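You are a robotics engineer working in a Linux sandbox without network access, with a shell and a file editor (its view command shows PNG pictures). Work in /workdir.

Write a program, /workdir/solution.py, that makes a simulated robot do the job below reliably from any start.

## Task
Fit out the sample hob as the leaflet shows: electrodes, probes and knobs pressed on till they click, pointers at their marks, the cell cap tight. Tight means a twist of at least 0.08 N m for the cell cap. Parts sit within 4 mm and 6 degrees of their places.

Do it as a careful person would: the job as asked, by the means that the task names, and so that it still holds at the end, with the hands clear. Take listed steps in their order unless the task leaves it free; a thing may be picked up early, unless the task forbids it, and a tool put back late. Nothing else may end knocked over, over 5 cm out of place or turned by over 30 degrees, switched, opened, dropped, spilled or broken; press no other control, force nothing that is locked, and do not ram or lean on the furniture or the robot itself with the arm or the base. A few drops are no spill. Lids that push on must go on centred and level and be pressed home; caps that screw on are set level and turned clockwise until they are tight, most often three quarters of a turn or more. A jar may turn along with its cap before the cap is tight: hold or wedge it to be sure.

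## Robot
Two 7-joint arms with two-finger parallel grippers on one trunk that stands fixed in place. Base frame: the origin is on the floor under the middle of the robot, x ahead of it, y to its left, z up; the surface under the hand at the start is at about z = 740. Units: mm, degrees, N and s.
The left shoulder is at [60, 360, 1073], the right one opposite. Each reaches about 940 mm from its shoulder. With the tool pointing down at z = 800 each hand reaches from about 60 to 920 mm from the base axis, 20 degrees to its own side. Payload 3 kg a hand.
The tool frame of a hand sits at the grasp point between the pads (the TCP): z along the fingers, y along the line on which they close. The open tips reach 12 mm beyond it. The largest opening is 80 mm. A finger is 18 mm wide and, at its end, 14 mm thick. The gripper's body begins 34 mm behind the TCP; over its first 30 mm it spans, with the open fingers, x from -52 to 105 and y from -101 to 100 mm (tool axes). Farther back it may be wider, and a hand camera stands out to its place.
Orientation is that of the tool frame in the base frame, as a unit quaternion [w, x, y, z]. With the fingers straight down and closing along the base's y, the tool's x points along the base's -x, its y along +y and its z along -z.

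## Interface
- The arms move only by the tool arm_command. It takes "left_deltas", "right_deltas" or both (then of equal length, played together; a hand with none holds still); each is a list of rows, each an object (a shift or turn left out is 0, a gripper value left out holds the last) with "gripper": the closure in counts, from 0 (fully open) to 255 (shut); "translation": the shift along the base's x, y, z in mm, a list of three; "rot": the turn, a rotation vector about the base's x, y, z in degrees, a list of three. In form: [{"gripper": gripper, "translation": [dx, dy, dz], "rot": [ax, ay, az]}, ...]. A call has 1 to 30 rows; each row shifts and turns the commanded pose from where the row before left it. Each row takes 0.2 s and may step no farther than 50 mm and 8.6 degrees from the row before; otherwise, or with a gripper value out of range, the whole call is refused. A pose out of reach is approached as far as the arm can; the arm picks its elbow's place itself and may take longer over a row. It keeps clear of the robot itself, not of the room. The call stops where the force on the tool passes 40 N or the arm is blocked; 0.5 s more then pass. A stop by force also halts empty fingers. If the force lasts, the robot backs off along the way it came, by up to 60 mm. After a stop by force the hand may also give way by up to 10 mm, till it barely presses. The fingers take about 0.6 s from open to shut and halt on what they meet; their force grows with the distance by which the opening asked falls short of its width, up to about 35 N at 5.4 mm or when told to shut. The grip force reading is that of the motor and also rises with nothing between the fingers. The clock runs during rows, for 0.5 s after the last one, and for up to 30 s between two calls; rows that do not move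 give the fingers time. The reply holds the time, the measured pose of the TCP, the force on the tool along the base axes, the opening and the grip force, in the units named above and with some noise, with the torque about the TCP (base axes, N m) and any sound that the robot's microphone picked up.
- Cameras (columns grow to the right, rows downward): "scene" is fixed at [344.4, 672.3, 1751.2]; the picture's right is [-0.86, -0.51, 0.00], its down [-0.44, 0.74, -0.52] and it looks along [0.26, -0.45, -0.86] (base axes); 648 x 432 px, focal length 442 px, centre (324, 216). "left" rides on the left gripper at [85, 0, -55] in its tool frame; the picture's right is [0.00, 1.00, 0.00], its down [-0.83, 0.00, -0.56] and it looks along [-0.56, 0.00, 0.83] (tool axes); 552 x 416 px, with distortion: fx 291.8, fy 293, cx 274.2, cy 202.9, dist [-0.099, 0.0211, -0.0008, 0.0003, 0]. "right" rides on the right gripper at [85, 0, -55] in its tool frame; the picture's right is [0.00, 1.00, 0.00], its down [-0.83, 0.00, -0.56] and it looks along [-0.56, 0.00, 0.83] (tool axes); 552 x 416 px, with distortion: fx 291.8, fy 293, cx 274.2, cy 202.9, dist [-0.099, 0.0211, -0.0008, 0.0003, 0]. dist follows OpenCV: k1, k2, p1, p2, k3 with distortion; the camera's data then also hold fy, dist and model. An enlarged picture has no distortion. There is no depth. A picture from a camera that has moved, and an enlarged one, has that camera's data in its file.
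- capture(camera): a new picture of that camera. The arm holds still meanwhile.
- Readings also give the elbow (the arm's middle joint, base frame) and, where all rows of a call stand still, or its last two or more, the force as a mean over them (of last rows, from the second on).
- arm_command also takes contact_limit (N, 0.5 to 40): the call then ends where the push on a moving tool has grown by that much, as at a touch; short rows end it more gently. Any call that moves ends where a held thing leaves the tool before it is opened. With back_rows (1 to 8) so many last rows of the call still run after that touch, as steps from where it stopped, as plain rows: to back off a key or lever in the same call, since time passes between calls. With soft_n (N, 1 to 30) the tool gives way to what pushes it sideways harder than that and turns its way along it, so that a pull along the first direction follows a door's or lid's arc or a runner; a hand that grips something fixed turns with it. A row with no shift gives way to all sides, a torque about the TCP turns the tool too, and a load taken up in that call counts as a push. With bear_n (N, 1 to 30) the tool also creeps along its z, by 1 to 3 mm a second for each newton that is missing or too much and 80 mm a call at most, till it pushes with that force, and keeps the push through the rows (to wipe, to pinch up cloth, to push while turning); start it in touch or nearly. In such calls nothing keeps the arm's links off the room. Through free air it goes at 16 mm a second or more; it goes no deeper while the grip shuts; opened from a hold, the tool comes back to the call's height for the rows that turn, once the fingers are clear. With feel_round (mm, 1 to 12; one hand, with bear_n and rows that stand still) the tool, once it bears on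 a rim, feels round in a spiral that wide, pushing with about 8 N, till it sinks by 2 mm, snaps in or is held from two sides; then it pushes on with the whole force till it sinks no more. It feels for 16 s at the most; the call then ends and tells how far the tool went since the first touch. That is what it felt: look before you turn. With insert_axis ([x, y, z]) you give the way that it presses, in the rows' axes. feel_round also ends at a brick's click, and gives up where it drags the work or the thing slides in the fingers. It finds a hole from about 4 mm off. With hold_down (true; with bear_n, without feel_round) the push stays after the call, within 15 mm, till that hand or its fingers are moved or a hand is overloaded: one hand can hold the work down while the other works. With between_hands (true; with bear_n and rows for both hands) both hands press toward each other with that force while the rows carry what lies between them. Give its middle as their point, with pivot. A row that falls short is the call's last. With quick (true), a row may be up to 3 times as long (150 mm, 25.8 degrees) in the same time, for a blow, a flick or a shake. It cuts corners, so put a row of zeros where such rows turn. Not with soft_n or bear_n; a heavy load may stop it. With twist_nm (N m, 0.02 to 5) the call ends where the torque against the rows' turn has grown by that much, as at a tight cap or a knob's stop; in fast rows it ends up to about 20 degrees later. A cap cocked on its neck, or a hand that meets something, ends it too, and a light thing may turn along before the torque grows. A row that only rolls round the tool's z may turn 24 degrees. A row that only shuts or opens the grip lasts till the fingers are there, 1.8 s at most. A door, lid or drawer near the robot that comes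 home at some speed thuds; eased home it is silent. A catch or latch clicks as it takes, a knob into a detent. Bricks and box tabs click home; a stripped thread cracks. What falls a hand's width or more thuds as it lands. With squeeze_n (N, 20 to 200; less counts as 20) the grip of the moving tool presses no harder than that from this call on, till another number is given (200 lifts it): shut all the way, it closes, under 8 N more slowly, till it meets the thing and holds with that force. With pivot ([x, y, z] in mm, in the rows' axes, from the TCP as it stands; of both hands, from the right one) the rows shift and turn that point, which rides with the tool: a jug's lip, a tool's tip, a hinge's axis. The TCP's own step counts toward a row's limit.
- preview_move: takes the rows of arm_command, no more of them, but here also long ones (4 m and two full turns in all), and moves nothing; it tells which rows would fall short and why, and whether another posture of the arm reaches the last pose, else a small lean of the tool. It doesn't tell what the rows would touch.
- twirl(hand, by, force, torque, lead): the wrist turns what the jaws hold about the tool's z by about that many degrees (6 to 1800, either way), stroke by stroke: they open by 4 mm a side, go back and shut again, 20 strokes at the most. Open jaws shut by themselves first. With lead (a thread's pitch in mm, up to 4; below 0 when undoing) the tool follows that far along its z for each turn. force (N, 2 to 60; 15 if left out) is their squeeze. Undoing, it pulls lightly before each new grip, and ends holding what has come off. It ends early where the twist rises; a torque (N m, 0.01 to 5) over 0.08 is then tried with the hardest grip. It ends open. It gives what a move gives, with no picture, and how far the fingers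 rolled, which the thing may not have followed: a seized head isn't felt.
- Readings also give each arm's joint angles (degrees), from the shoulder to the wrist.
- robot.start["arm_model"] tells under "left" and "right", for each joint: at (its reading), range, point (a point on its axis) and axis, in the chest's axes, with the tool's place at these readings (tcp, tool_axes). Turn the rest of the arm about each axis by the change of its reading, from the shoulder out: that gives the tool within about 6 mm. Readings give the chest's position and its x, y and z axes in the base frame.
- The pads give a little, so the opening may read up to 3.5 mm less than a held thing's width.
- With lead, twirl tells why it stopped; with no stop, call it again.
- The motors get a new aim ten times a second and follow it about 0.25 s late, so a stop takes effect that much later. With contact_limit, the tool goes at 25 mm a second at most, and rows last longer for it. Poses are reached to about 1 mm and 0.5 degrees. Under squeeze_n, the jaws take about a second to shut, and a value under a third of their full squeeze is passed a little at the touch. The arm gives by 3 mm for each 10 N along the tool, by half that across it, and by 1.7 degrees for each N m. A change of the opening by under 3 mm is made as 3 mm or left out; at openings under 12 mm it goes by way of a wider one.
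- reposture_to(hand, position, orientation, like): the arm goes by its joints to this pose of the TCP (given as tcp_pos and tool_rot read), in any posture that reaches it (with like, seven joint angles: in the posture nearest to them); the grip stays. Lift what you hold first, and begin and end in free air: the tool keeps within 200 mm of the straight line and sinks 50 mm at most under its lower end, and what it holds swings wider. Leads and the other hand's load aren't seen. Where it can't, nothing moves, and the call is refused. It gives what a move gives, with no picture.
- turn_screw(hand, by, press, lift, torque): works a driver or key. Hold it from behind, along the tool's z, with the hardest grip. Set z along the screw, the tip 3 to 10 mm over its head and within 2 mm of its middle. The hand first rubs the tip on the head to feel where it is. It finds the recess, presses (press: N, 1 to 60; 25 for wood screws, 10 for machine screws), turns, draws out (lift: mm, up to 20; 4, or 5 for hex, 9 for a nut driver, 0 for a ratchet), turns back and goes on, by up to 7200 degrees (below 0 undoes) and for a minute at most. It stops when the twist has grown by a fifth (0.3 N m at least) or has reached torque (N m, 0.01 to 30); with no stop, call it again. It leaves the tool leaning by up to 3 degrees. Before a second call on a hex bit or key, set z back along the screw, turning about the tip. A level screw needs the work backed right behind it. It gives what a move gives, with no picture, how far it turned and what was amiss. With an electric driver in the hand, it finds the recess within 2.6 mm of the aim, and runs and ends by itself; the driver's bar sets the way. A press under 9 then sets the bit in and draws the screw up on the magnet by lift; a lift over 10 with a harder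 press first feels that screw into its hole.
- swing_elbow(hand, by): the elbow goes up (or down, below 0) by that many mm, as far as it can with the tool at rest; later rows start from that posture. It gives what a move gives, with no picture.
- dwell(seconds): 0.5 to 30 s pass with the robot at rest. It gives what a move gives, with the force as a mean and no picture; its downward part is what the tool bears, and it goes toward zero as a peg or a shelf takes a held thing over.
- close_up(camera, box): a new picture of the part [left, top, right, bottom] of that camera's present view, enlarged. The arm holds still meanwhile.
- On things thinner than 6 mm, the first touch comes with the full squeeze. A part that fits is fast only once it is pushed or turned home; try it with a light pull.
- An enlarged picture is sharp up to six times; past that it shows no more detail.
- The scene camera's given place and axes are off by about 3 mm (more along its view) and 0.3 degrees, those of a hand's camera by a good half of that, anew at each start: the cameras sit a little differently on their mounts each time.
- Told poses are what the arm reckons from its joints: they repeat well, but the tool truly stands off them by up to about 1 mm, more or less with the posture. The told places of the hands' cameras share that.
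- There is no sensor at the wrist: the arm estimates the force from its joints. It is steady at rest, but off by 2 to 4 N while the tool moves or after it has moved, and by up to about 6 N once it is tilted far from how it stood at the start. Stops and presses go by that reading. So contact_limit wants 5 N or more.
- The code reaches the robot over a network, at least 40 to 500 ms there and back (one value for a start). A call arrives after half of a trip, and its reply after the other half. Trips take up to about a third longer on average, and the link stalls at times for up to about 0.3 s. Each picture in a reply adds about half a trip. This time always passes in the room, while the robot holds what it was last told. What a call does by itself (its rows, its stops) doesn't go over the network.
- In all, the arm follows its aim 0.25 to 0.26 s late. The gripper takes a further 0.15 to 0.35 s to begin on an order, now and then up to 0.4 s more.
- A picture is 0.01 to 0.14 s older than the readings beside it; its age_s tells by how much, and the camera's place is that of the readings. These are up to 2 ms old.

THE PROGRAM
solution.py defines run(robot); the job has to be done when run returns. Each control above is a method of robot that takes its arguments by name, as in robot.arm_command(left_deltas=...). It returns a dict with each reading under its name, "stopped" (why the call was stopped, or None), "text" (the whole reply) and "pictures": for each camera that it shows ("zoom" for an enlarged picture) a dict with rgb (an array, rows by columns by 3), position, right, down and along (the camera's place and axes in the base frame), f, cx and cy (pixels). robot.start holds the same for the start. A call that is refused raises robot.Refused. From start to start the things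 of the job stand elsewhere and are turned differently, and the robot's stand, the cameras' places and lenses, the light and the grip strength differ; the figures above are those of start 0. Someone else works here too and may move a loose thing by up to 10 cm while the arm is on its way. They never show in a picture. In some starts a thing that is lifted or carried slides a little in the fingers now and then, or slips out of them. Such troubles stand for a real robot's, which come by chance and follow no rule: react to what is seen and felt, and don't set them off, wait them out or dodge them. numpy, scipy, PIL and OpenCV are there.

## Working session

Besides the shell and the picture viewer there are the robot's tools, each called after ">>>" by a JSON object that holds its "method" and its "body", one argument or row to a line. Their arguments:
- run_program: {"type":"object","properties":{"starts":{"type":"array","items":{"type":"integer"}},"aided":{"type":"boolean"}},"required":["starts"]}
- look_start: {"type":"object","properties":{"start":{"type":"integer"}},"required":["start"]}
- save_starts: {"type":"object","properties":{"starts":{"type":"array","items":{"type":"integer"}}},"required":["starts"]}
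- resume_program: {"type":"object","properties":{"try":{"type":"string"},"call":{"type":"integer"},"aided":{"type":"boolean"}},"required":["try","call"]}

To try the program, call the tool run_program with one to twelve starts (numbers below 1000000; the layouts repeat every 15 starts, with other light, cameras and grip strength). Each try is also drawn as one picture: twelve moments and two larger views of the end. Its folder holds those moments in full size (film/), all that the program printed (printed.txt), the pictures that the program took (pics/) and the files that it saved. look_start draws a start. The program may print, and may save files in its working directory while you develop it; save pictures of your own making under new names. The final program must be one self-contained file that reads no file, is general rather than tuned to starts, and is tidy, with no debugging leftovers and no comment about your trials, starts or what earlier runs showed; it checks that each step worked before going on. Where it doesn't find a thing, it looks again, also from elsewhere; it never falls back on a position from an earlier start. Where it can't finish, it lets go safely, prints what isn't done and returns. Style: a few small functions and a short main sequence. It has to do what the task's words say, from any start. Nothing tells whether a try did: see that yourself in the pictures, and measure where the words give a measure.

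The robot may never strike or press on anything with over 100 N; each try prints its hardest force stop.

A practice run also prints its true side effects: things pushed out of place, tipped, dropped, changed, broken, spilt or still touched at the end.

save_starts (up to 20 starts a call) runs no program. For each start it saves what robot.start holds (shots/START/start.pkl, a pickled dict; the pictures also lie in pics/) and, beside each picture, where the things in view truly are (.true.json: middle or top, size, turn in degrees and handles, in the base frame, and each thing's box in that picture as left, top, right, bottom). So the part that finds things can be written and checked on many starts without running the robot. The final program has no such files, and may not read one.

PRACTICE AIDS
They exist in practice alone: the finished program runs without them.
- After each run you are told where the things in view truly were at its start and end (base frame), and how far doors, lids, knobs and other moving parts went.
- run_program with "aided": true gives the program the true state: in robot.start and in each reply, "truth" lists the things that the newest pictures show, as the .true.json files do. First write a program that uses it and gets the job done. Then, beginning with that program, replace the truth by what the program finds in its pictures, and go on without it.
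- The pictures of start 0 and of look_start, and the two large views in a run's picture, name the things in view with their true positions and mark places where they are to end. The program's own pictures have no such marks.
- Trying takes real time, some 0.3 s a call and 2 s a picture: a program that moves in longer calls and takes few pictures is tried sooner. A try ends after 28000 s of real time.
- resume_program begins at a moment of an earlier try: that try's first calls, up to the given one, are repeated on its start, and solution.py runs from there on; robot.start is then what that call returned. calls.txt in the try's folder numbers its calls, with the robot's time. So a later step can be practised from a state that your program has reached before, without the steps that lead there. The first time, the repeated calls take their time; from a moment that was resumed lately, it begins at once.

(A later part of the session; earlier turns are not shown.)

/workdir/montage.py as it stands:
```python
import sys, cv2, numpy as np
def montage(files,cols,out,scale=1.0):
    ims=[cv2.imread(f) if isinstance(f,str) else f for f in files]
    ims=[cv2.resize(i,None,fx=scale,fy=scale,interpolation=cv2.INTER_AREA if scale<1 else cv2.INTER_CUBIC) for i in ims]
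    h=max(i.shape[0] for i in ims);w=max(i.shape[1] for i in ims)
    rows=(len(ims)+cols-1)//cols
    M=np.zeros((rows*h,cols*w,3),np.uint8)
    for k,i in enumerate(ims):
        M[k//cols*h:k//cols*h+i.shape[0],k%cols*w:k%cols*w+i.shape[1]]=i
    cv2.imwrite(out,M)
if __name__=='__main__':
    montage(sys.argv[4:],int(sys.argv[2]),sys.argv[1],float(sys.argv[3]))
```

```bash
cd /workdir && cat src/e_find.py src/f_job.py src/z_dev.py build.sh
```

```text
# ------------------------------------------------------------------ finding things

def overview(bench, arm, x, y):
    """A picture straight down on (x, y) from high above."""
    call_up(bench, arm)
    pose = camera_pose((x, y, TABLE), 470, 0, 34, 180)
    pose[3] = arm.unwound(pose)[3]
    pose[3] += np.clip(arm.wrist_turn(pose), -145, 145) - arm.wrist_turn(pose)
    if bench.hob:
        travel(bench, arm, pose, rest=2, opening=80)
    else:
        arm.go(pose, rest=2, opening=80)
    return arm.look()


def find_hob(view):
    """The hob, from the dark floors of its two burners."""
    turn = np.arange(0, 360, 20)
    pattern = polar(29, turn), np.vstack([polar(48, turn), polar(60, turn)])
    places = grid(np.arange(500, 1000, 4), np.arange(-350, 550, 4), [TABLE + HOB_HEIGHT + 4])
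    scores = match_colour(view, "dark", pattern, places)
    first, _ = peak(scores, places, 12)
    second, score = peak(scores * (abs(np.linalg.norm(places - first, axis=1) - 244) < 15), places, 12)
    if score < .4:
        raise Setback("can't see the hob")
    yaw = wrap(bearing(first - second) + 90, 180)
    return Block((first + second) / 2 - polar(35, yaw, 4), yaw, (125, 215))


def find_rack(view, hob):
    """The rack, a light strip on the mat."""
    places = grid(np.arange(500, 1000, 4), np.arange(-350, 550, 4), [TABLE + 4])
    places = places[~hob.covers(places, 15)]
    strip = grid([-15, 15], span(120, 20), [0])
    sides, ends = grid([-26, 26], span(120, 20), [0]), grid(span(14, 2), [-130, 130], [0])
    found = []
    for yaw in hob.yaw + span(20, 2.5):
        turned = [points @ rotation([0, 0, yaw]).T for points in (strip, np.vstack([sides, ends]))]
        found.append((*peak(match_colour(view, "light", turned, places), places, 15), yaw))
    scores = np.array([score for _, score, _ in found])
    if scores.max() < .6:
        raise Setback("can't see the rack")
    yaw = peak(scores, np.array([[yaw] for *_, yaw in found]), 8)[0][0]
    return Block(found[scores.argmax()][0], yaw, (20, 125))


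def search(bench, part, view, around=None, within=np.inf):
    """Looks in a view for a part that stands on the table or on the hob."""
    shape = part.shape
    places = grid(np.arange(500, 1000, 4), np.arange(-620, 820, 4), [bench.table])
    places = places[np.linalg.norm((places - view.eye)[:, :2], axis=1) < 420]
    places = places[~bench.hob.covers(places, .6 * shape.radius)]
    if around is not None:
        places = places[np.linalg.norm((places - around)[:, :2], axis=1) < within]
    for other in bench.parts(shape):
        if other is not part and other.place is not None:
            places = places[np.linalg.norm((places - other.place)[:, :2], axis=1) > shape.radius]
    place, score = peak(match_colour(view, shape.colour, colour_pattern(shape), places), places, 12)
    if score < (.6 if shape is SUPPORT else .77):
        raise Setback(f"can't see the {part}")
    part.place = place
    if shape.marks:
        try:
            part.yaw = mark_angle(view, shape, place)
        except Setback:
            part.yaw = part.seat_yaw


def look_for(bench, part, views=()):
    """Searches the views for a part, then new ones from several places."""
    arm = part.arm
    spots = product((660, 780, 580), 100 + arm.sign * np.array([390, 200, 520]))
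    for view in chain(views, (overview(bench, arm, x, y) for x, y in spots)):
        with suppress(Setback):
            return search(bench, part, view)
    raise Setback(f"can't find the {part}")


def measure(view, shape, guess, reach):
    """Fits a shape that stands upright at the height of guess and within reach of it."""
    step = max(.6, reach / 8)
    places = guess + grid(span(reach, step), span(reach, step), [0])
    place, _ = peak(match_edges(view, shape, places, .6 * step), places, 2.5 * step)
    return fit_shape([view], shape, place, np.eye(3), (3, 3, 0, 0, .01), 1 + step)


def calibrate(bench, arm, burner, fittings):
    """Measures the hob's height by touch, and the burner and the camera's mount from three
    sides; then the fittings in the front row."""
    hob, heading = bench.hob, bearing(burner.place - arm.shoulder)
    call_up(bench, arm)
    views = []
    for spin, tilt in ((180, 22), (90, 20), (0, 15)):
        travel(bench, arm, camera_pose(burner.place + [0, 0, 12], 190, heading, tilt, -arm.sign * spin), rest=2)
        views.append(arm.look(burner.outline(14)))
    spot = pose_at(hob.point(-35, 122 * arm.sign, TIP), heading)
    travel(bench, arm, raised(spot, 15), opening=30)
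    if not arm.go(raised(spot, -12), step=3, contact_limit=6):
        raise Setback("didn't feel the hob's top")
    hob.middle[2] = burner.place[2] = arm.pose[2] - TIP
    rough = measure(views[0], BURNER, burner.place, 10)
    fit = fit_shape(views, BURNER, rough.place, np.eye(3),
                    (5, 5, 0, 0, 0, 1.5, 1.5, 2, .15, .15, .15), 4)
    if fit.quality < .45:
        raise Setback("can't measure the burner")
    burner.place, arm.mount = fit.place, fit.mount
    middle = np.mean([fitting.place for fitting in fittings], 0)
    travel(bench, arm, camera_pose(middle, 190, 0, 0, 0), rest=2, opening=80)
    view = arm.look(np.vstack([fitting.outline(20) for fitting in fittings]))
    for fitting in fittings:
        fit = measure(view, fitting.shape, np.r_[fitting.place[:2], hob.middle[2]], 8)
        if fit.quality < .4:
            raise Setback(f"can't measure the {fitting.shape.name}")
        fitting.place = fit.place
    return views[0]


def copper_first(view, places):
    """The indices of places, those that show the most copper first."""
    around = np.vstack([polar(4.3, np.arange(0, 360, 30), z) for z in (0, -4)])
    return np.argsort(-view.sample(view.colour("copper"), np.array(places)[:, None] + around).mean(1))


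def survey(robot):
    """Finds the hob, its fittings and all the parts."""
    left, right = arms = [Arm(robot, side) for side in ("left", "right")]
    bench = Bench(arms)
    wide = {right: overview(bench, right, 660, -290), left: overview(bench, left, 660, 490)}
    middle = overview(bench, left, 660, 100)
    bench.hob = hob = find_hob(middle)
    bench.rack = rack = find_rack(middle, hob)
    neck = Thing(NECK, hob.point(-90, 0), hob.yaw)
    cell = Part(CELL, rack.point(0, 0), 0, left, neck, (0, 0, -26))
    loose = [Part(CELL_CAP, None, 0, left, neck, (0, 0, 7))]
    bench.things += [neck, cell] + [Thing(HOLDER, rack.point(0, y)) for y in (-95, -50, 0, 50, 95)]
    fittings = {}
    for arm in arms:
        burner = Thing(BURNER, hob.point(35, 122 * arm.sign), hob.yaw)
        shaft = Thing(SHAFT, hob.point(-90, 75 * arm.sign), hob.yaw)
        fittings[arm] = burner, [shaft, neck] if arm is left else [shaft]
        slots = [rack.point(0, y * arm.sign, 2) for y in (50, 95)]
        order = copper_first(middle, np.add(slots, [0, 0, 34]))
        bench.things += [burner, shaft] + [Part(shape, slots[i], 0, arm, burner)
                                           for shape, i in zip((PROBE, ELECTRODE), order)]
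        pan, crown = (Part(shape, None, 0, arm, burner, (0, 0, z)) for shape, z in ((PAN, 0), (CROWN, 5)))
        loose += [pan, crown] + [
            Part(shape, None, 0, arm, fixture, (0, 0, z), hob.yaw + yaw) for shape, fixture, z, yaw in (
                (CENTRE_CAP, burner, 22, 0), (RING, crown, 19, 0), (SUPPORT, pan, 0, 45),
                (SEAL, shaft, 0, 0), (KNOB, shaft, 7, 0))]
    for part in loose:
        look_for(bench, part, [wide[part.arm], middle])
        bench.things.append(part)
    for arm in reversed(arms):
        view = calibrate(bench, arm, *fittings[arm])
        rods = [part for part in bench.parts(PROBE, ELECTRODE) if part.arm is arm]
        offsets = [(-21.5, 0, 2), (21.5, 0, 2)]
        sockets = [fittings[arm][0].place + polar(x, hob.yaw, 11) for x, _, _ in offsets]
        for rod, i in zip(rods, copper_first(view, sockets)):
            rod.offset = offsets[i]
    return bench


# ------------------------------------------------------------------ handling a part

CLICKING = (PROBE, ELECTRODE, KNOB)


def locate(part, view):
    """Measures a part that stands near its known place."""
    shape, place = part.shape, part.place
    if shape not in (PROBE, ELECTRODE, CELL):
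        places = place + grid(span(20, 2), span(20, 2), [0])
        place, score = peak(match_colour(view, shape.colour, colour_pattern(shape), places), places, 10)
        if score < .5:
            raise Setback(f"the {part} isn't where it was")
    fit = measure(view, shape, place, 7)
    note("LOC", part, fit.place - part.place, fit.quality)
    if fit.quality < .3:
        raise Setback(f"can't measure the {part}")
    part.place = fit.place
    if shape.marks:
        part.yaw = mark_angle(view, shape, fit.place)


def look_from(bench, arm, pose, thing, margin):
    """Backs the open hand off from a pose at a thing, and takes a picture of that."""
    pose = shifted(pose, -75 * axes_of(pose)[:, 2])
    travel(bench, arm, raised(pose, max(0, 20 - headroom(bench, arm, pose, 18))), rest=2, opening=80)
    return arm.look(thing.outline(margin))


def approach(bench, part, goal):
    """Takes the open hand over a part and measures it.  Returns the plan for moving it."""
    arm, hold = part.arm, HOLDS[part.shape]
    call_up(bench, arm)
    measured = False
    for _ in range(6):
        plan, before = plan_move(bench, part, goal), part.place
        if not plan.grasp:
            raise Setback(f"no room or reach for gripping the {part}")
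        if measured:
            return plan
        view = look_from(bench, arm, plan.grasp.pose(part.place, plan.take), part, 16)
        try:
            locate(part, view)
            measured = np.linalg.norm(part.place - before) < 10
        except Setback as trouble:
            note("LOST", part, trouble)
            look_for(bench, part)
    raise Setback(f"can't pin down the {part}")


def pick_up(bench, part, plan):
    arm, hold = part.arm, plan.grasp.hold
    note("PLAN", part, part.place, part.yaw, plan.cost, plan.grasp.tilt, plan.grasp.spin, plan.grasp.short, plan.take, plan.leave)
    pose = plan.grasp.pose(part.place, plan.take, part.axes)
    over = raised(pose, part.outline()[:, 2].max() - part.place[2] - hold.low + 8)
    high = raised(over, max(0, 15 - headroom(bench, arm, over, 10), arm.pose[2] - over[2] - 30))
    arm.go(high, over, opening=hold.width + plan.grasp.gap)
    arm.go(pose, step=10, contact_limit=6 if arm.stretch(pose) < 705 else 14)
    if arm.pose[2] > pose[2] + 2.5:
        raise Setback(f"the fingers met something above the {part}")
    arm.grip(hold.squeeze)
    if not max(1, hold.width - 7) < arm.opening < hold.width + 3:
        raise Setback(f"the grip on the {part} is {arm.opening:.0f} mm wide")
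    tool = axes_of(arm.pose)
    place = (part.place - arm.pose[:3]) @ tool
    arm.load = Load(part, place * [1, hold.turn == 90, 1], tool.T @ part.axes)
    arm.rise(20, 10)


def measure_load(arm):
    """Measures how the part has slid and swung between the pads."""
    load, pose = arm.load, arm.pose
    shape, tool = load.part.shape, axes_of(pose)
    place, axes = load.at(pose)
    view = arm.look(Thing(shape, place, axes=axes).outline(12))
    pads, slides = pose[:3] + 8 * tool[:, 2], grid(span(8, 1), [0], span(8, 1))
    guesses = []
    for swing in span(24, 2 if shape.radius > 40 else 4):
        turn = rotation(swing * tool[:, 1])
        places = pads + turn @ (place - pads) + slides @ tool.T
        scores = match_edges(view, shape, places, .7, turn @ axes)
        scores *= 1 - np.hypot(np.linalg.norm(slides, axis=1) / 50, swing / 150)
        guesses.append((scores.max(), places[scores.argmax()], turn @ axes))
    _, near, turned = max(guesses, key=lambda guess: guess[0])
    fit = fit_shape([view], shape, near, turned, (1.5, 1.5, 1.5, 2, .04 if shape is SEAL else .01), 2)
    note("HELD", load.part, (fit.place - place) @ tool, Rotation.from_matrix(fit.axes @ axes.T).as_rotvec(True) @ tool, fit.quality, "guess", (near - place) @ tool, _, "open", arm.opening, arm.reading("gripper_force"))
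    if fit.quality > .45:
        load.place, load.axes = (fit.place - pose[:3]) @ tool, tool.T @ fit.axes
    return fit


def pose_for(load, plan, goal):
    """The pose in which the part in the hand stands upright at goal."""
    pose = plan.grasp.pose(goal, plan.leave)
    axes = load.at(pose)[1]
    pose = tipped(pose, leaning(-tilt_of(axes), bearing(axes[:, 2])), goal)
    return shifted(pose, goal - load.at(pose)[0])


def set_down(bench, part, plan, goal):
    """Lowers the part in the hand onto goal, trying around it where it doesn't go in."""
    arm = part.arm
    for offset in [np.zeros(3)] * 2 + list(polar(1.3, np.array([0, 180, 90, 270]) + plan.leave)):
        pose = pose_for(arm.load, plan, goal)
        entry = max(0, -headroom(bench, arm, pose, 1))
        travel(bench, arm, raised(pose, entry + 9), rest=2)
        measure_load(arm)
        pose = pose_for(arm.load, plan, goal + offset)
        arm.go(raised(pose, entry + 4), step=10)
        arm.go(raised(pose, entry + 2), raised(pose, max(-2, entry - 6)), raised(pose, -2),
               step=(2, 1.5, 4), contact_limit=6)
        above = arm.pose[2] - pose[2]
        note("DOWN", part, above, "entry", entry, arm.pose - arm.unwound(pose), arm.reading("wrist_force"))
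        if above < (6 if part.shape in CLICKING else 4):
            measure_load(arm)
            place, axes = arm.load.at(arm.pose)
            note("THERE", part, place - goal, tilt_of(axes))
            return
    raise Setback(f"the {part} doesn't go in")


def press_home(arm):
    arm.go(raised(arm.pose, -18), step=1, contact_limit=27)
    note("PRESS", arm.pose, arm.reading("wrist_force"), "snap" in arm.reply["text"])


def let_go(part, place):
    arm, hold = part.arm, HOLDS[part.shape]
    arm.grip(hold.width + hold.release)
    arm.load, part.place = None, place
    arm.rise(30)


def check_seat(bench, part, pose):
    view = look_from(bench, part.arm, pose, part, 10)
    level = measure(view, part.shape, part.seat, 3)
    fit = fit_shape([view], part.shape, level.place, np.eye(3), (2, 2, 2, 2, .01))
    note("SEAT", part, level.place - part.seat, level.quality, fit.place - part.seat, tilt_of(fit.axes), fit.quality)
    if level.quality > .5:
        part.place = level.place


def fit_part(bench, part):
    arm = part.arm
    plan = approach(bench, part, part.seat)
    pick_up(bench, part, plan)
    set_down(bench, part, plan, part.seat)
    if part.shape in CLICKING:
        press_home(arm)
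    pose = arm.pose
    let_go(part, part.seat)
    part.yaw = part.seat_yaw
    check_seat(bench, part, pose)
    part.seated = True


def push_into_reach(bench, cap, cell):
    """Where the hand can't get at the cap behind the hob, pushes it out along the hob's
    back with the end of the cell, and stands the cell back in the rack."""
    arm, home = cell.arm, cell.place
    goal = bench.hob.point(163, 320, -HOB_HEIGHT)

    def awkward():
        return plan_move(bench, cap, cap.seat, bench.parts(SUPPORT)).cost > 28
    note("CAP", cap.place, plan_move(bench, cap, cap.seat, bench.parts(SUPPORT)).cost)
    if not awkward():
        return
    plan = approach(bench, cell, home)
    pick_up(bench, cell, plan)
    home = cell.place
    over = pose_at(cap.place + [0, -20, 75], 0, 28, 180, arm.load.place)
    travel(bench, arm, over, rest=2)
    for _ in range(9):
        locate(cap, arm.look(cap.outline(20)))
        way = (goal - cap.place) * [1, 1, 0]
        length = np.linalg.norm(way)
        note("CAP", cap.place, plan_move(bench, cap, cap.seat, bench.parts(SUPPORT)).cost)
        if length < 10 or not awkward():
            break
        way /= length
        relief = bench.relief([cap, cell])
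        strokes = [[pose_at(cap.place + way * along + [2, 0, z], heading, tilt, 180, arm.load.place)
                    for along in (-28, min(length, 32) - 23)]
                   for z, heading, tilt in product((8, 11), (10, 0, -10), range(12, 40, 2))]
        costs = [sum(pose_cost(arm, pose, 14, relief) for pose in stroke) for stroke in strokes]
        note("PUSH", min(costs), strokes[np.argmin(costs)][0])
        if np.isinf(min(costs)):
            raise Setback("can't get behind the cell cap")
        start, end = strokes[np.argmin(costs)]
        if arm.pose[2] > start[2] + 20:
            travel(bench, arm, raised(start, 35))
            arm.go(start, step=10, contact_limit=10)
        else:
            arm.go(start, step=10, rest=1)
        arm.go(end, shifted(end, -6 * way), step=6, rest=2)
        cap.place = cap.place + way * min(length, 32)
    arm.rise(60)
    set_down(bench, cell, plan, home)
    let_go(cell, home)


def screw_on(bench, cap):
    arm = cap.arm
    pose = Grasp(Hold(0, 14, 26, 32), 0, 0).pose(cap.place, 0)
    travel(bench, arm, raised(pose, 25), opening=48)
    arm.go(pose, step=10, contact_limit=6)
    arm.grip(0)
    for _ in range(3):
        arm.reply = arm.robot.twirl(hand=arm.side, by=1080, force=20, torque=.15, lead=2)
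        note("TWIRL", arm.pose, arm.reply["stopped"])
        if arm.reply["stopped"]:
            break
    pose = arm.pose
    arm.rise(30)
    check_seat(bench, cap, pose)


def run(robot):
    bench = survey(robot)
    steps = [(PROBE, ELECTRODE), (CENTRE_CAP, PAN), (CROWN,), (RING,), (SUPPORT,), (CELL,),
             (CELL_CAP,), (SEAL,), (KNOB,)]
    try:
        push_into_reach(bench, *bench.parts(CELL_CAP), *bench.parts(CELL))
    except Setback as trouble:
        note("SETBACK", "push", trouble)
        drop_all(bench, bench.arms[0])
    arm = bench.arms[0]
    for shapes in steps:
        for part in sorted(bench.parts(*shapes), key=lambda part: part.arm is not arm):
            arm = part.arm
            for attempt in range(2):
                try:
                    fit_part(bench, part)
                    if part.shape is CELL_CAP:
                        screw_on(bench, part)
                    break
                except Setback as trouble:
                    note("SETBACK", part, trouble)
                    if drop_all(bench, arm):
                        break
    for arm in bench.arms:
        park(bench, arm)


def drop_all(bench, arm):
    had = arm.load
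    spot = arm.pose
    arm.look()
    arm.load = None
    arm.grip(min(80, arm.opening + 12))
    arm.rise(80)
    if had:
        overview(bench, arm, np.clip(spot[0], 620, 780), spot[1])
        arm.robot.capture(camera="scene")
    return had


import pickle, re, traceback
np.set_printoptions(precision=1, suppress=True, linewidth=200)
LOG = open("log.txt", "w"); CALLS = open("moves.txt", "w"); STATE = {"n": 0, "reply": None}
def note(*a):
    t = STATE.get("t", 0)
    print(f"{t:.0f}s c{STATE.get('c',0)} p{STATE['n']}", *[round(float(x), 2) if isinstance(x, (float, np.floating)) else x for x in a], file=LOG, flush=True)
class Spy:
    def __init__(s, robot): s.r = robot; s.start = robot.start; s.Refused = robot.Refused
    def __getattr__(s, name):
        def call(**k):
            r = getattr(s.r, name)(**k); STATE["reply"] = r; STATE["t"] = r.get("time_s", STATE.get("t", 0)); STATE["c"] = STATE.get("c", 0) + 1
            side = k.get("hand") or ("left" if "left_deltas" in k else "right")
            if "time_s" in r and name not in ("capture", "close_up"): print(STATE["c"], round(r["time_s"]), name[:7], side, len(k.get(side + "_deltas", [])), k.get("contact_limit", ""), *[np.array(r[f"{side}_{x}"]) for x in ("tcp_pos", "wrist_force", "opening", "gripper_force")], np.round(r[side + "_joint angles"]).astype(int), "STOP" if r["stopped"] else "", file=CALLS, flush=True)
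            for l in r["text"].split("\n") if "time_s" in r else ():
                if l.strip() and not re.match(r"(time_s|left_|right_|chest|left joints|right joints)", l) and "as much as was asked" not in l and "stops so far" not in l: note("  !", l[:200])
            return r
        return call
_init = View.__init__
def _view(s, picture, pose, opening, mount, mat=None):
    _init(s, picture, pose, opening, mount, mat); STATE["n"] += 1; s.n = STATE["n"]
    pickle.dump(dict(picture, pose=pose, opening=opening, mount=mount, mat=s.mat, truth=STATE["reply"].get("truth")), open(f"v{s.n}.pkl", "wb"))
View.__init__ = _view
_fit = fit_shape
FITS = []
def fit_shape(views, shape, place, axes, freedom, *a, **k):
    f = _fit(views, shape, place, axes, freedom, *a, **k)
    FITS.append(dict(views=[v.n for v in views], shape=shape.name, guess=place, freedom=freedom, place=f.place, axes=f.axes, mount=f.mount, q=f.quality))
    pickle.dump(FITS, open("fits.pkl", "wb"))
    if shape.name in ("burner", "neck", "shaft") and freedom[2] == 0: note("FIT", shape.name, f.place, f.mount.round(2).tolist(), f.quality)
    return f
_run = run
def run(robot):
    spy = Spy(robot)
    if "truth" in robot.start: spy.close_up(camera="scene", box=[0, 0, 30, 20])
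    try: _run(spy)
    except Exception: note(traceback.format_exc()); print("CRASH")
    finally:
        if "truth" in robot.start:
            for box in ([0, 0, 648, 432],):
                note("END", [(t["name"], t["centre"], t["yaw"], t["tilt"]) for t in STATE["reply"].get("truth", [])])
#!/bin/bash
cd /workdir
if [ "$1" = final ]; then cat src/[a-f]_*.py | grep -v '^ *note(' > solution.py; else cat src/[a-f]_*.py src/z_dev.py > solution.py; fi
python -m py_compile solution.py && wc -l solution.py
```

```bash
cd /workdir && cat off.py show.py mock.py sub.py; ls; ls runs; ls runs/016_start9 | head -30
```

```text
import pickle,numpy as np,cv2,json,glob,time,sys
exec(''.join(open(f).read() for f in sorted(glob.glob('src/[a-f]_*.py'))))
from montage import montage
np.set_printoptions(precision=1,suppress=True,linewidth=200)
SH={s.name:s for s in globals().values() if isinstance(s,Shape)} if 0 else {s.name:s for s in list(globals().values()) if isinstance(s,Shape)}
def note(*a): print(*[round(float(x),2) if isinstance(x,(float,np.floating)) else x for x in a])
def P(r,n): return pickle.load(open(f'runs/{r}/v{n}.pkl','rb'))
def V(r,n):
    p=P(r,n);return View(p,p['pose'],float(p['opening']),p['mount'],p['mat'])
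def FITS(r): return pickle.load(open(f'runs/{r}/fits.pkl','rb'))
def draw(v,items,scale=1.5,label=''):
    im=cv2.resize((255*(np.clip(v.rgb[...,::-1],0,255)/255)**.85).astype(np.uint8),None,fx=scale,fy=scale,interpolation=cv2.INTER_CUBIC if scale>=1 else cv2.INTER_AREA)
    for it in items:
        shape,place=it[:2];ax=it[2] if len(it)>2 else np.eye(3)
        pts,_=visible_rims(v,shape,place,ax)
        for u in (v.project(place+pts@ax.T)+.5)*scale-.5: cv2.circle(im,(int(round(u[0])),int(round(u[1]))),1 if scale>.75 else 0,(255,0,255),-1)
    cv2.putText(im,str(label),(4,16),0,.5,(0,255,255),2)
    return im
class FakeArm:
    side='x'
    def __init__(s,v): s.v=v;s.pose=v.pose;s.opening=v.opening
    def look(s,*a): return s.v
    def reading(s,n): return 0
TN={'flame probe':'flame probe','electrode':'burner electrode','centre cap':'centre cap','drip pan':'drip pan','crown':'burner crown','flame ring':'flame ring','pan support':'pan support','cell':'igniter cell','cell cap':'cell cap','knob seal':'knob seal','knob':'pointer knob'}
def HT(s): return 58 if s is SUPPORT else s.height
def truth_near(p,shape,at):
    T=[t for t in p['truth'] or [] if t['name']==TN[shape.name]]
    if not T: return None
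    t=min(T,key=lambda t:np.linalg.norm(np.array(t['centre'])-at))
    return t if np.linalg.norm(np.array(t['centre'])-at)<45 else None
def held_cases(runs):
    import re
    for r in runs:
        F=FITS(r);first=False
        for l in open(f'runs/{r}/log.txt'):
            if ' PLAN ' in l: first=True
            m=re.match(r'\d+s c\d+ p(\d+) HELD (.*?) \((\w+) hand\) \[(.*?)\] \[(.*?)\]',l)
            if m and first:
                first=False;n=int(m[1]);f=[f for f in F if n in f['views']][-1];p=P(r,n);T=axes_of(p['pose'])
                d=np.array(m[4].split(),float);w=np.array(m[5].split(),float)
                place=f['place']-T@d;axes=rotation(T@w).T@f['axes'];sh=SH[m[2]]
                yield r,n,sh,m[3],p,place,axes,d,w,f['q']
from off import *
a=sys.argv[1:];o=dict(x.split('=') for x in a if '=' in x);ims=[]
for x in a:
    if '=' in x: continue
    if '_' in x: run=x;F=FITS(run) if glob.glob(f'runs/{run}/fits.pkl') else [];continue
    n=int(x);its=[(SH[f['shape']],f['place'],f['axes']) for f in F if n in f['views']] if int(o.get('m',1)) else []
    ims.append(draw(V(run,n),its[-1:],float(o.get('s',.8)),run.split('start')[1]+':'+x))
montage(ims,int(o.get('c',3)),'m.png')
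import pickle,json,sys,time,glob
src=''.join(open(f).read() for f in sorted(glob.glob('src/[a-f]_*.py')))
exec(src)
np.set_printoptions(precision=0,suppress=True,linewidth=200)
VERB=len(sys.argv)>1
def note(*a):
    if a[0] in('PLAN',): OUT.append(f"{a[1].shape.name.split()[-1]}{a[1].arm.side[0]} c{a[4]:.0f} t{a[5]}{'f' if a[6] else 'n'}{a[7] or ''} {wrap(a[8]):.0f}>{wrap(a[9]):.0f}")
    elif a[0] in ('SETBACK','CAP','PUSH'): OUT.append(' '.join(str(round(x) if isinstance(x,float) and np.isfinite(x) else x) for x in a))
class Mock:
    def __init__(s,start):
        s.Refused=KeyError;s.start=start;s.st={k:v for k,v in start.items() if k!='pictures'};s.t=0;s.calls=0;s.width=0
    def arm_command(s,**k):
        side='left' if 'left_deltas' in k else 'right';s.calls+=1;s.t+=.7
        for r in k[side+'_deltas']:
            t=np.array(r.get('translation',[0,0,0]));w=np.array(r.get('rot',[0,0,0]))
            assert np.linalg.norm(t)<=50 and np.linalg.norm(w)<=8.6,(t,w)
            s.t+=max(.2,np.linalg.norm(t)/25 if 'contact_limit' in k else 0)+(1 if len(r)==1 else 0)
            s.st[side+'_tcp_pos']=np.array(s.st[side+'_tcp_pos'])+t
            R=Rotation.from_rotvec(w,degrees=True)*Rotation.from_quat(np.roll(s.st[side+'_tool_rot'],-1));s.st[side+'_tool_rot']=np.roll(R.as_quat(),1)
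            if 'gripper' in r: s.st[side+'_opening']=max(s.width,80*(1-r['gripper']/255))
        return dict(s.st,stopped=None,text='snap')
    def twirl(s,**k): return dict(s.st,stopped='the twist at the wrist rose',text='')
CAPS=[(944,345),(937,292),(950,295),(939,315),(939,380),(934,404),(940,393),(933,398),(944,413),(948,301),(937,300),(941,396),(938,284),(946,403),(955,429)]
NAMES={'centre cap':CENTRE_CAP,'drip pan':PAN,'burner crown':CROWN,'flame ring':RING,'pan support':SUPPORT,'knob seal':SEAL,'pointer knob':KNOB}
def survey(robot):
    left,right=arms=[Arm(robot,s) for s in('left','right')]
    b=Bench(arms,Block(np.array([775,100,798.]),0,(125,215)),Block(np.array([588,100,744.]),0,(20,125)))
    hob=b.hob;neck=Thing(NECK,hob.point(-90,0))
    b.things+=[neck,Part(CELL,np.array([588,100,744.]),0,left,neck,(0,0,-26)),Part(CELL_CAP,np.r_[CAPS[S],740.],0,left,neck,(0,0,11))]
    b.things+=[Thing(HOLDER,b.rack.point(0,y)) for y in (-95,-50,0,50,95)]
    T=json.load(open(f'shots/{S}/pics/000_scene.true.json'))['things']+[dict(name='pointer knob',centre=[600,-135,0],yaw=-80)]
    for arm in arms:
        burner=Thing(BURNER,hob.point(35,122*arm.sign));shaft=Thing(SHAFT,hob.point(-90,75*arm.sign))
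        b.things+=[burner,shaft,Part(PROBE,np.array([588,100+50*arm.sign,746.]),0,arm,burner,(-21.5,0,2)),Part(ELECTRODE,np.array([588,100+95*arm.sign,746.]),0,arm,burner,(21.5,0,2))]
        for sh,fx,z,yaw in((CENTRE_CAP,burner,22,0),(PAN,burner,0,0),(CROWN,burner,5,0),(RING,burner,24,0),(SUPPORT,burner,0,45),(SEAL,shaft,0,0),(KNOB,shaft,7.5,0)):
            t=[t for t in T if NAMES.get(t['name']) is sh and (t['centre'][1]-100)*arm.sign>0][0]
            b.things.append(Part(sh,np.r_[t['centre'][:2],740.],t['yaw']+90+yaw,arm,fx,(0,0,z),yaw))
        park(b,arm)
    return b
Arm.look=lambda s,p=None:None
def locate(*a): pass
def measure_load(*a): pass
def fit_shape(v,s,p,a,*x): return Fit(p,a,np.zeros(6),1)
def measure(view,shape,guess,*a): return Fit(guess,np.eye(3),np.zeros(6),1)
_pu=pick_up
def pick_up(bench,part,plan):
    R.width=plan.grasp.hold.width;_pu(bench,part,plan);R.width=0
for S in map(int,sys.argv[1:]) if VERB else range(15):
    OUT=[];R=Mock(pickle.load(open(f'shots/{S}/start.pkl','rb')));t=time.time()
    run(R)
    print(S,f'robot {R.t:.0f}s calls {R.calls} cpu {time.time()-t:.0f}s',' | '.join(o for o in OUT if VERB or o.startswith(('SET','CAP','PUSH','crown','supp')) or int(o.split()[1][1:])>16))
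def sub(f,*pairs):
    s=open(f).read()
    for a,b in zip(pairs[::2],pairs[1::2]):
        assert s.count(a)==1,(f,a,s.count(a)); s=s.replace(a,b)
    open(f,'w').write(s)
__pycache__
build.sh
dev.py
exp1.py
lib0.py
lib1.py
m.png
m1.py
m2.png
m2.py
m3.png
m3.py
m4.py
m5.py
m6.py
m7.py
meas.py
mock.py
montage.py
off.py
opt.py
pics
prof.py
runs
shots
show.py
solution.py
src
start0
sub.py
t1.py
t2.py
t3.py
tab.py
002_start0
003_start0
004_start0
005_start0
006_start0
007_start0
008_start0
009_start0
010_start1
010_start13
010_start3
010_start7
011_start0
011_start3
011_start4
011_start8
013_start12
013_start13
013_start3
014_start12
014_start13
014_start3
015_start3
016_start0
016_start1
016_start12
016_start13
016_start2
016_start3
016_start4
016_start5
016_start6
016_start7
016_start8
016_start9
calls.txt
film
film.png
fits.pkl
log.txt
moves.txt
pics
printed.txt
solution.py
v1.pkl
v10.pkl
v100.pkl
v101.pkl
v102.pkl
v103.pkl
v104.pkl
v105.pkl
v106.pkl
v107.pkl
v108.pkl
v109.pkl
v11.pkl
v12.pkl
v13.pkl
v14.pkl
v15.pkl
v16.pkl
v17.pkl
v18.pkl
v19.pkl
```

View /workdir/start0/pics/000_scene.png

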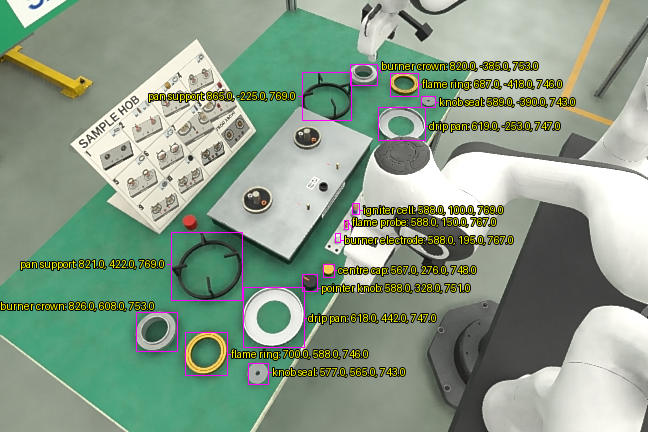

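```bash
cd /workdir && grep -n -B12 -A2 "SETBACK centre cap (right" runs/016_start8/log.txt | cut -c1-210 | head -40; echo; grep -n -A18 "PLAN knob seal (right" runs/016_start9/log.txt | cut -c1-210 | head -40
```

```text
66-236s c146 p40 HELD centre cap (right hand) [0.3 1.4 0.1] [ 0.2 -0.2  0.1] 0.85 guess [0. 0. 0.] 0.29 open 27.4 28.0
67-240s c148 p40 DOWN centre cap (right hand) 16.16 entry 23.0 [-0.5  0.4 16.2  0.1 -0.2 -0. ] [-0.8  1.5  0.8]
68-242s c150 p41 HELD centre cap (right hand) [-4.4  0.7 -2.7] [ -1.2 -25.3  -0.6] 0.89 guess [-5.5  0.  -1.9] 0.43 open 27.4 28.1
69-246s c152 p41 DOWN centre cap (right hand) 17.44 entry 23.0 [ 0.5 -0.8 17.4 -0.1  0.5 -0.5] [ 1.6  0.4 -1.2]
70-248s c154 p42 HELD centre cap (right hand) [ 0.7 -0.2  0.3] [0.2 2.  0.1] 0.79 guess [0. 0. 0.] 0.58 open 27.4 27.3
71-252s c156 p42 DOWN centre cap (right hand) 15.8 entry 23.0 [ 1.  -0.2 15.8  0.3 -0.   0. ] [-1.   0.1 -2.3]
72-253s c158 p43 HELD centre cap (right hand) [ 0.6 -0.1  0.1] [0.1 1.8 0. ] 0.78 guess [0. 0. 0.] 0.55 open 27.4 28.1
73-257s c160 p43 DOWN centre cap (right hand) 18.33 entry 23.0 [ 1.2 -0.5 18.3  0.2 -0.4  0. ] [-0.9  0.2 -1.3]
74-259s c162 p44 HELD centre cap (right hand) [0.7 0.4 0.4] [0.2 3.4 0.1] 0.8 guess [0. 0. 0.] 0.5 open 27.4 28.4
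75-262s c164 p44 DOWN centre cap (right hand) 19.15 entry 23.0 [ 0.8 -0.1 19.2 -0.3  0.5 -0.2] [-1.1  0.7 -1.6]
76-264s c166 p45 HELD centre cap (right hand) [ 0.4 -0.1  0.2] [-0.1  1.7 -0.1] 0.72 guess [0. 0. 0.] 0.49 open 27.4 28.0
77-268s c168 p45 DOWN centre cap (right hand) 17.26 entry 23.0 [-0.3  0.  17.3  0.3  0.3 -0.2] [-0.7  0.  -2.5]
78:268s c168 p45 SETBACK centre cap (right hand) the centre cap (right hand) doesn't go in
79-277s c177 p48 LOC drip pan (left hand) [-1.1  1.4  0. ] 0.73
80-277s c177 p48 PLAN drip pan (left hand) [637.8 447.  740. ] 0 3.0 0 180 0 90 90

170:607s c350 p93 PLAN knob seal (right hand) [ 592.4 -371.3  740. ] 0 0.01 0 180 0 225 224.71
171-616s c356 p94 HELD knob seal (right hand) [-0.6  1.5 -3.2] [-0.1  9.2  0. ] 0.82 guess [-1.3  0.  -3. ] 0.16 open 43.4 12.0
172-618s c358 p94 DOWN knob seal (right hand) 4.63 entry 0.4 [-0.1  0.4  4.6  0.3 -0.3 -0.3] [-1.  -0.3  2. ]
173-620s c360 p95 HELD knob seal (right hand) [ 2.6  0.  -2.1] [ 0.1 -5.7 -0. ] 0.81 guess [ 2.9 -0.  -2.1] 0.26 open 43.4 11.8
174-623s c362 p95 DOWN knob seal (right hand) 5.45 entry 4.83 [ 0.5 -0.3  5.5 -0.2  0.   0.1] [-0.7 -1.8  1.3]
175-625s c364 p96 HELD knob seal (right hand) [ 1.5 -0.1 -1.1] [-0.4 22.1  0.1] 0.87 guess [ 1.7  0.  -0.7] 0.25 open 43.4 11.4
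176-628s c366 p96 DOWN knob seal (right hand) 8.0 entry 5.78 [-0.1  0.2  8.  -0.1 -0.3  0.2] [ 0.5 -1.6  1.8]
177-630s c368 p97 HELD knob seal (right hand) [0.  2.4 0.1] [-0.1  6.8  0. ] 0.71 guess [-2.1 -0.   0.8] 0.3 open 43.1 10.6
178-632s c370 p97 DOWN knob seal (right hand) 12.12 entry 10.13 [-0.5  2.1 12.1  0.1  0.   0.1] [ 0.8 -0.9  0.9]
179-634s c372 p98 HELD knob seal (right hand) [-3.7 -2.1 -4.6] [-2.5 -2.4  1.6] 0.32 guess [-2. -0. -5.] 0.07 open 40.9 1.0
180-638s c374 p98 DOWN knob seal (right hand) 8.52 entry 10.7 [-0.2 -0.8  8.5 -0.   0.   0.1] [ 0.1 -1.5  2.1]
181-639s c376 p99 HELD knob seal (right hand) [-3.8  0.  -7.4] [-1.9 -3.9  1.1] 0.39 guess [-3.9 -0.  -7.8] 0.06 open 40.9 0.7
182-643s c378 p99 DOWN knob seal (right hand) 8.72 entry 10.7 [ 0.4 -0.2  8.7  0.1  0.3  0.3] [-1.5 -1.2  2.2]
183-643s c378 p99 SETBACK knob seal (right hand) the knob seal (right hand) doesn't go in
184-654s c386 p102 LOC knob (right hand) [3.8 1.1 0. ] 0.86
185-654s c386 p102 PLAN knob (right hand) [ 576.5 -117.7  740. ] 0.65 0.12 0 180 0 0.65 -0.29
186-661s c392 p103 HELD knob (right hand) [-0.9  0.1 -2.1] [-0.3 -0.6 -0. ] 0.94 guess [-1. -0. -2.] 0.32 open 35.3 42.3
187-664s c394 p103   ! stopped in row 3 (right hand): the force on the tool passed its limit at 42 N (the readings are from after the stop); the commanded pose is now the measured one
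188-664s c394 p103 SETBACK knob (right hand) stopped in row 3 (right hand): the force on the tool passed its limit at 42 N (the readings are from after the stop); the commanded pose is now the measured one
```

```bash
cd /workdir && for r in 0 1 2 3 4 5 6 7 8 9 12 13; do echo "== $r"; grep -E "SETBACK|LOST|leant" runs/016_start$r/log.txt | cut -c1-150 | head -8; done
```

```text
== 0
500s c278 p74 SETBACK pan support (right hand) stopped in row 2 (right hand): the held thing left the tool; the commanded pose is now the measured one
651s c328 p86 SETBACK knob seal (left hand) stopped in row 2 (left hand): the held thing left the tool; the commanded pose is now the measured one
666s c339 p89 SETBACK knob seal (right hand) stopped in row 1 (right hand): the held thing left the tool; the commanded pose is now the measured one
== 1
736s c373 p99 LOST knob (right hand) the knob (right hand) isn't where it was
== 2
301s c156 p43 SETBACK centre cap (right hand) the grip on the centre cap (right hand) is 0 mm wide
306s c161 p45 LOST centre cap (right hand) the centre cap (right hand) isn't where it was
592s c322 p87   ! the left forearm leant on something, up to 8 N
594s c323 p87   ! the left forearm leant on something, up to 5 N
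731s c367 p97 SETBACK knob seal (right hand) stopped in row 15 (right hand): the held thing left the tool; the commanded pose is now the measured one
== 3
177s c105 p30 SETBACK electrode (left hand) the electrode (left hand) doesn't go in
== 4
468s c301 p80   ! the left forearm leant on something, up to 28 N
468s c301 p80 SETBACK cell cap (left hand) stopped in row 3 (left hand): the arm was blocked (forearm on something outside); the commanded pose is now
470s c303 p81   ! the left forearm leant on something, up to 7 N
471s c304 p81   ! the left forearm leant on something, up to 7 N
477s c308 p82   ! the left forearm leant on something, up to 35 N
477s c308 p82 SETBACK cell cap (left hand) stopped in row 3 (left hand): the arm was blocked; the commanded pose is now the measured one
478s c310 p83   ! the left forearm leant on something, up to 17 N
480s c311 p83   ! the left forearm leant on something, up to 6 N
== 5
201s c118 p32 SETBACK electrode (right hand) stopped in row 5 (right hand): the force on the tool passed its limit at 40 N (the readings are from afte
298s c180 p49 LOST centre cap (left hand) the centre cap (left hand) isn't where it was
377s c227 p61 SETBACK crown (left hand) the crown (left hand) doesn't go in
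532s c326 p86 SETBACK pan support (right hand) the pan support (right hand) doesn't go in
574s c352 p93   ! the left forearm leant on something, up to 7 N
575s c353 p93   ! the left forearm leant on something, up to 10 N
577s c354 p93   ! the left forearm leant on something, up to 7 N
== 6
150s c96 p27 SETBACK electrode (left hand) the electrode (left hand) doesn't go in
223s c149 p40 SETBACK electrode (right hand) the electrode (right hand) doesn't go in
269s c185 p49 SETBACK centre cap (right hand) a pose was out of reach
== 7
== 8
268s c168 p45 SETBACK centre cap (right hand) the centre cap (right hand) doesn't go in
368s c238 p63 SETBACK crown (right hand) a pose was out of reach
== 9
643s c378 p99 SETBACK knob seal (right hand) the knob seal (right hand) doesn't go in
664s c394 p103 SETBACK knob (right hand) stopped in row 3 (right hand): the force on the tool passed its limit at 42 N (the readings are from after th
685s c410 p107 SETBACK knob (left hand) stopped in row 2 (left hand): the force on the tool passed its limit at 40 N (the readings are from after the 
== 12
193s c105 p30 SETBACK electrode (left hand) the electrode (left hand) doesn't go in
249s c137 p38 SETBACK electrode (right hand) a pose was out of reach
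264s c148 p41 SETBACK drip pan (right hand) the grip on the drip pan (right hand) is 0 mm wide
270s c153 p43 LOST drip pan (right hand) the drip pan (right hand) isn't where it was
== 13
165s c96 p27 SETBACK electrode (left hand) the electrode (left hand) doesn't go in
324s c201 p54 SETBACK centre cap (left hand) no room or reach for gripping the centre cap (left hand)
331s c204 p55 SETBACK centre cap (left hand) no room or reach for gripping the centre cap (left hand)
416s c261 p69 SETBACK flame ring (right hand) stopped in row 1 (right hand): the held thing left the tool; the commanded pose is now the measured one
656s c376 p98 SETBACK knob seal (right hand) stopped in row 2 (right hand): the held thing left the tool; the commanded pose is now the measured one
```

```bash
cd /workdir && sed -n 60,66p runs/016_start8/log.txt | cut -c1-200; python show.py 016_start8 39 40 41 42 45 46 c=3 s=.75; grep -h "SEAT\|DOWN" runs/016_start*/log.txt | grep "centre cap" | cut -c1-170 | head -50
```

```text
220s c133 p36 DOWN drip pan (right hand) -0.87 entry 45.0 [-0.3  0.3 -0.9  0.1  0.1  0.6] [-0.7  0.4  2. ]
220s c134 p37 HELD drip pan (right hand) [ 1.3  1.4 -1.1] [-0.4  0.1 -0. ] 0.6 guess [ 1. -0.  1.] 0.25 open 2.3 28.4
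220s c134 p37 THERE drip pan (right hand) [ 0.6 -1.2  0.8] 0.18
224s c138 p38 SEAT drip pan (right hand) [ 0.7 -1.3 -0. ] 0.65 [ 0.8 -1.3  0.1] 0.23 0.66
228s c140 p39 LOC centre cap (right hand) [-1.  -3.1  0. ] 0.76
228s c140 p39 PLAN centre cap (right hand) [597.  -61.7 740. ] 0 11.0 15 180 0 30 30.02
236s c146 p40 HELD centre cap (right hand) [0.3 1.4 0.1] [ 0.2 -0.2  0.1] 0.85 guess [0. 0. 0.] 0.29 open 27.4 28.0
299s c158 p43 DOWN centre cap (right hand) 0.38 entry 12.0 [ 0.2  0.2  0.4  0.5 -0.1  0. ] [-1.9 -0.3  3.8]
304s c163 p45 SEAT centre cap (right hand) [ 0.6  0.1 -0. ] 0.79 [0.8 0.2 0.3] 0.4 0.81
349s c189 p51 DOWN centre cap (left hand) 0.48 entry 12.0 [ 0.1 -0.5  0.5  0.1 -0.1 -0.1] [-1.   0.   4.2]
354s c194 p53 SEAT centre cap (left hand) [ 0.1 -0.6 -0. ] 0.74 [-0.1 -0.8  0.4] 0.28 0.74
313s c165 p45 DOWN centre cap (right hand) 21.44 entry 16.1 [-0.   0.6 21.4  0.  -0.1 -0.1] [ 0.1  1.4 -0.1]
320s c169 p46 DOWN centre cap (right hand) 1.25 entry 16.1 [ 0.6 -0.4  1.2 -0.1  0.1  0.1] [0.5 0.8 1.4]
325s c174 p48 SEAT centre cap (right hand) [ 0.5 -0.3  0. ] 0.8 [ 0.7 -0.2  0.4] 0.12 0.82
376s c200 p54 DOWN centre cap (left hand) 1.06 entry 12.0 [ 0.5 -0.4  1.1 -0.4 -0.1  0.2] [-0.6  1.  -1.2]
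381s c205 p56 SEAT centre cap (left hand) [-0.1  0.1 -0. ] 0.76 [ 0.2 -0.   0.6] 0.24 0.76
313s c180 p50 DOWN centre cap (right hand) 1.08 entry 16.1 [ 0.2  0.6  1.1 -0.   0.   0.2] [0.7 2.2 2.5]
318s c185 p52 SEAT centre cap (right hand) [0.  0.6 0. ] 0.79 [0.1 0.6 0.1] 0.12 0.8
362s c211 p58 DOWN centre cap (left hand) 1.41 entry 12.0 [-0.3  0.1  1.4  0.1 -0.3  0.1] [-1.   1.9 -0.3]
367s c216 p60 SEAT centre cap (left hand) [-0.  -0.2  0. ] 0.56 [0.1 0.1 0.7] 1.63 0.69
278s c168 p45 DOWN centre cap (right hand) 15.5 entry 12.0 [ 0.7 -0.1 15.5  0.1 -0.4  0.1] [ 0.5 -1.   3.1]
285s c172 p46 DOWN centre cap (right hand) 10.58 entry 12.0 [ 0.1 -0.  10.6  0.1 -0.  -0. ] [-0.2  1.6  3.3]
289s c176 p47 DOWN centre cap (right hand) 14.26 entry 12.0 [-0.1 -0.1 14.3  0.2  0.2  0.1] [0.9 0.8 0.5]
296s c180 p48 DOWN centre cap (right hand) -0.36 entry 12.15 [-0.3  0.  -0.4 -0.5  0.1 -0.3] [0.4 1.9 2.5]
300s c185 p50 SEAT centre cap (right hand) [-0.6 -0.3  0. ] 0.9 [-0.7 -0.3  0.4] 0.31 0.93
328s c173 p48 DOWN centre cap (right hand) 0.23 entry 12.0 [ 0.1 -0.4  0.2 -0.1  0.   0.2] [-1.1  0.8  1.9]
334s c178 p50 SEAT centre cap (right hand) [ 0.5 -0.2  0. ] 0.69 [ 0.7 -0.2  0.4] 0.34 0.77
386s c204 p56 DOWN centre cap (left hand) 0.15 entry 12.0 [-0.1  0.   0.1  0.  -0.1  0.1] [ 0.3 -1.2  3.7]
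392s c209 p58 SEAT centre cap (left hand) [ 0.7 -0.2  0. ] 0.81 [ 0.5 -0.   0.3] 0.11 0.82
279s c169 p46 DOWN centre cap (right hand) 0.42 entry 16.1 [ 0.3 -0.5  0.4  0.1 -0.   0. ] [0.3 2.7 2.3]
284s c174 p48 SEAT centre cap (right hand) [ 0.5 -0.8  0. ] 0.82 [ 0.6 -0.7  0.5] 0.14 0.86
325s c200 p54 DOWN centre cap (left hand) 0.75 entry 12.0 [ 0.4 -0.4  0.8  0.   0.   0.1] [-0.7  0.6  1. ]
329s c205 p56 SEAT centre cap (left hand) [ 0.5 -0.2 -0. ] 0.8 [ 0.4 -0.1  0.2] 0.18 0.82
245s c148 p40 DOWN centre cap (right hand) 0.5 entry 12.0 [ 0.2  0.2  0.5  0.1 -0.1 -0. ] [ 2.1 -1.2 -1.8]
249s c153 p42 SEAT centre cap (right hand) [-0.2  0.8  0. ] 0.89 [-0.1  0.8  0.5] 0.29 0.89
288s c179 p48 DOWN centre cap (left hand) 0.57 entry 12.0 [ 0.1  0.1  0.6  0.2 -0.4  0.3] [-1.7  0.2 -1.2]
292s c184 p50 SEAT centre cap (left hand) [ 0.5 -0.2 -0. ] 0.75 [ 0.3 -0.1  0.5] 0.17 0.76
265s c157 p42 DOWN centre cap (right hand) 0.48 entry 16.1 [ 0.5 -0.   0.5  0.   0.1 -0.4] [ 1.2 -1.1  0.6]
269s c162 p44 SEAT centre cap (right hand) [0.2 0.2 0. ] 0.81 [0.4 0.2 0.3] 0.37 0.82
324s c192 p52 DOWN centre cap (left hand) 1.01 entry 12.0 [ 0.2 -0.8  1.  -0.3  0.1  0.1] [-1.3  1.5  2.5]
328s c197 p54 SEAT centre cap (left hand) [ 0.7 -1.3  0. ] 0.79 [ 0.4 -1.1  0.5] 0.16 0.78
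263s c180 p48 DOWN centre cap (right hand) 15.08 entry 12.0 [-0.4  0.8 15.1 -0.3 -0.1  0.2] [1.5 1.  2. ]
268s c184 p49 DOWN centre cap (right hand) 15.0 entry 12.0 [-3.5 -2.3 15.   0.2  1.   0. ] [-0.4 -0.2  0.9]
220s c122 p33 DOWN centre cap (right hand) 0.88 entry 16.1 [ 0.1 -0.2  0.9 -0.2  0.4  0.1] [-0.8  0.5  3.7]
224s c127 p35 SEAT centre cap (right hand) [-0.4  0.1  0. ] 0.85 [-0.3  0.1  0.2] 0.3 0.87
270s c153 p41 DOWN centre cap (left hand) 0.41 entry 12.0 [ 0.6  0.5  0.4 -0.  -0.  -0.1] [-1.  -1.1 -0.1]
274s c158 p43 SEAT centre cap (left hand) [0.1 0.5 0. ] 0.76 [0.3 0.4 0.3] 0.23 0.8
240s c148 p40 DOWN centre cap (right hand) 16.16 entry 23.0 [-0.5  0.4 16.2  0.1 -0.2 -0. ] [-0.8  1.5  0.8]
246s c152 p41 DOWN centre cap (right hand) 17.44 entry 23.0 [ 0.5 -0.8 17.4 -0.1  0.5 -0.5] [ 1.6  0.4 -1.2]
252s c156 p42 DOWN centre cap (right hand) 15.8 entry 23.0 [ 1.  -0.2 15.8  0.3 -0.   0. ] [-1.   0.1 -2.3]
257s c160 p43 DOWN centre cap (right hand) 18.33 entry 23.0 [ 1.2 -0.5 18.3  0.2 -0.4  0. ] [-0.9  0.2 -1.3]
262s c164 p44 DOWN centre cap (right hand) 19.15 entry 23.0 [ 0.8 -0.1 19.2 -0.3  0.5 -0.2] [-1.1  0.7 -1.6]
268s c168 p45 DOWN centre cap (right hand) 17.26 entry 23.0 [-0.3  0.  17.3  0.3  0.3 -0.2] [-0.7  0.  -2.5]
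311s c200 p53 DOWN centre cap (left hand) 0.69 entry 12.0 [-0.3  0.1  0.7 -0.   0.5  0. ] [ 0.1 -1.1  4.1]
314s c205 p55 SEAT centre cap (left hand) [ 0.1  0.1 -0. ] 0.77 [-0.1  0.2  0.4] 0.03 0.78
258s c153 p42 DOWN centre cap (right hand) 0.62 entry 16.1 [ 0.1  0.1  0.6  0.3 -0.3  0. ] [-0.3 -0.8  2.2]
262s c158 p44 SEAT centre cap (right hand) [-0.2  0.5  0. ] 0.93 [-0.3  0.5  0.2] 0.25 0.95
```

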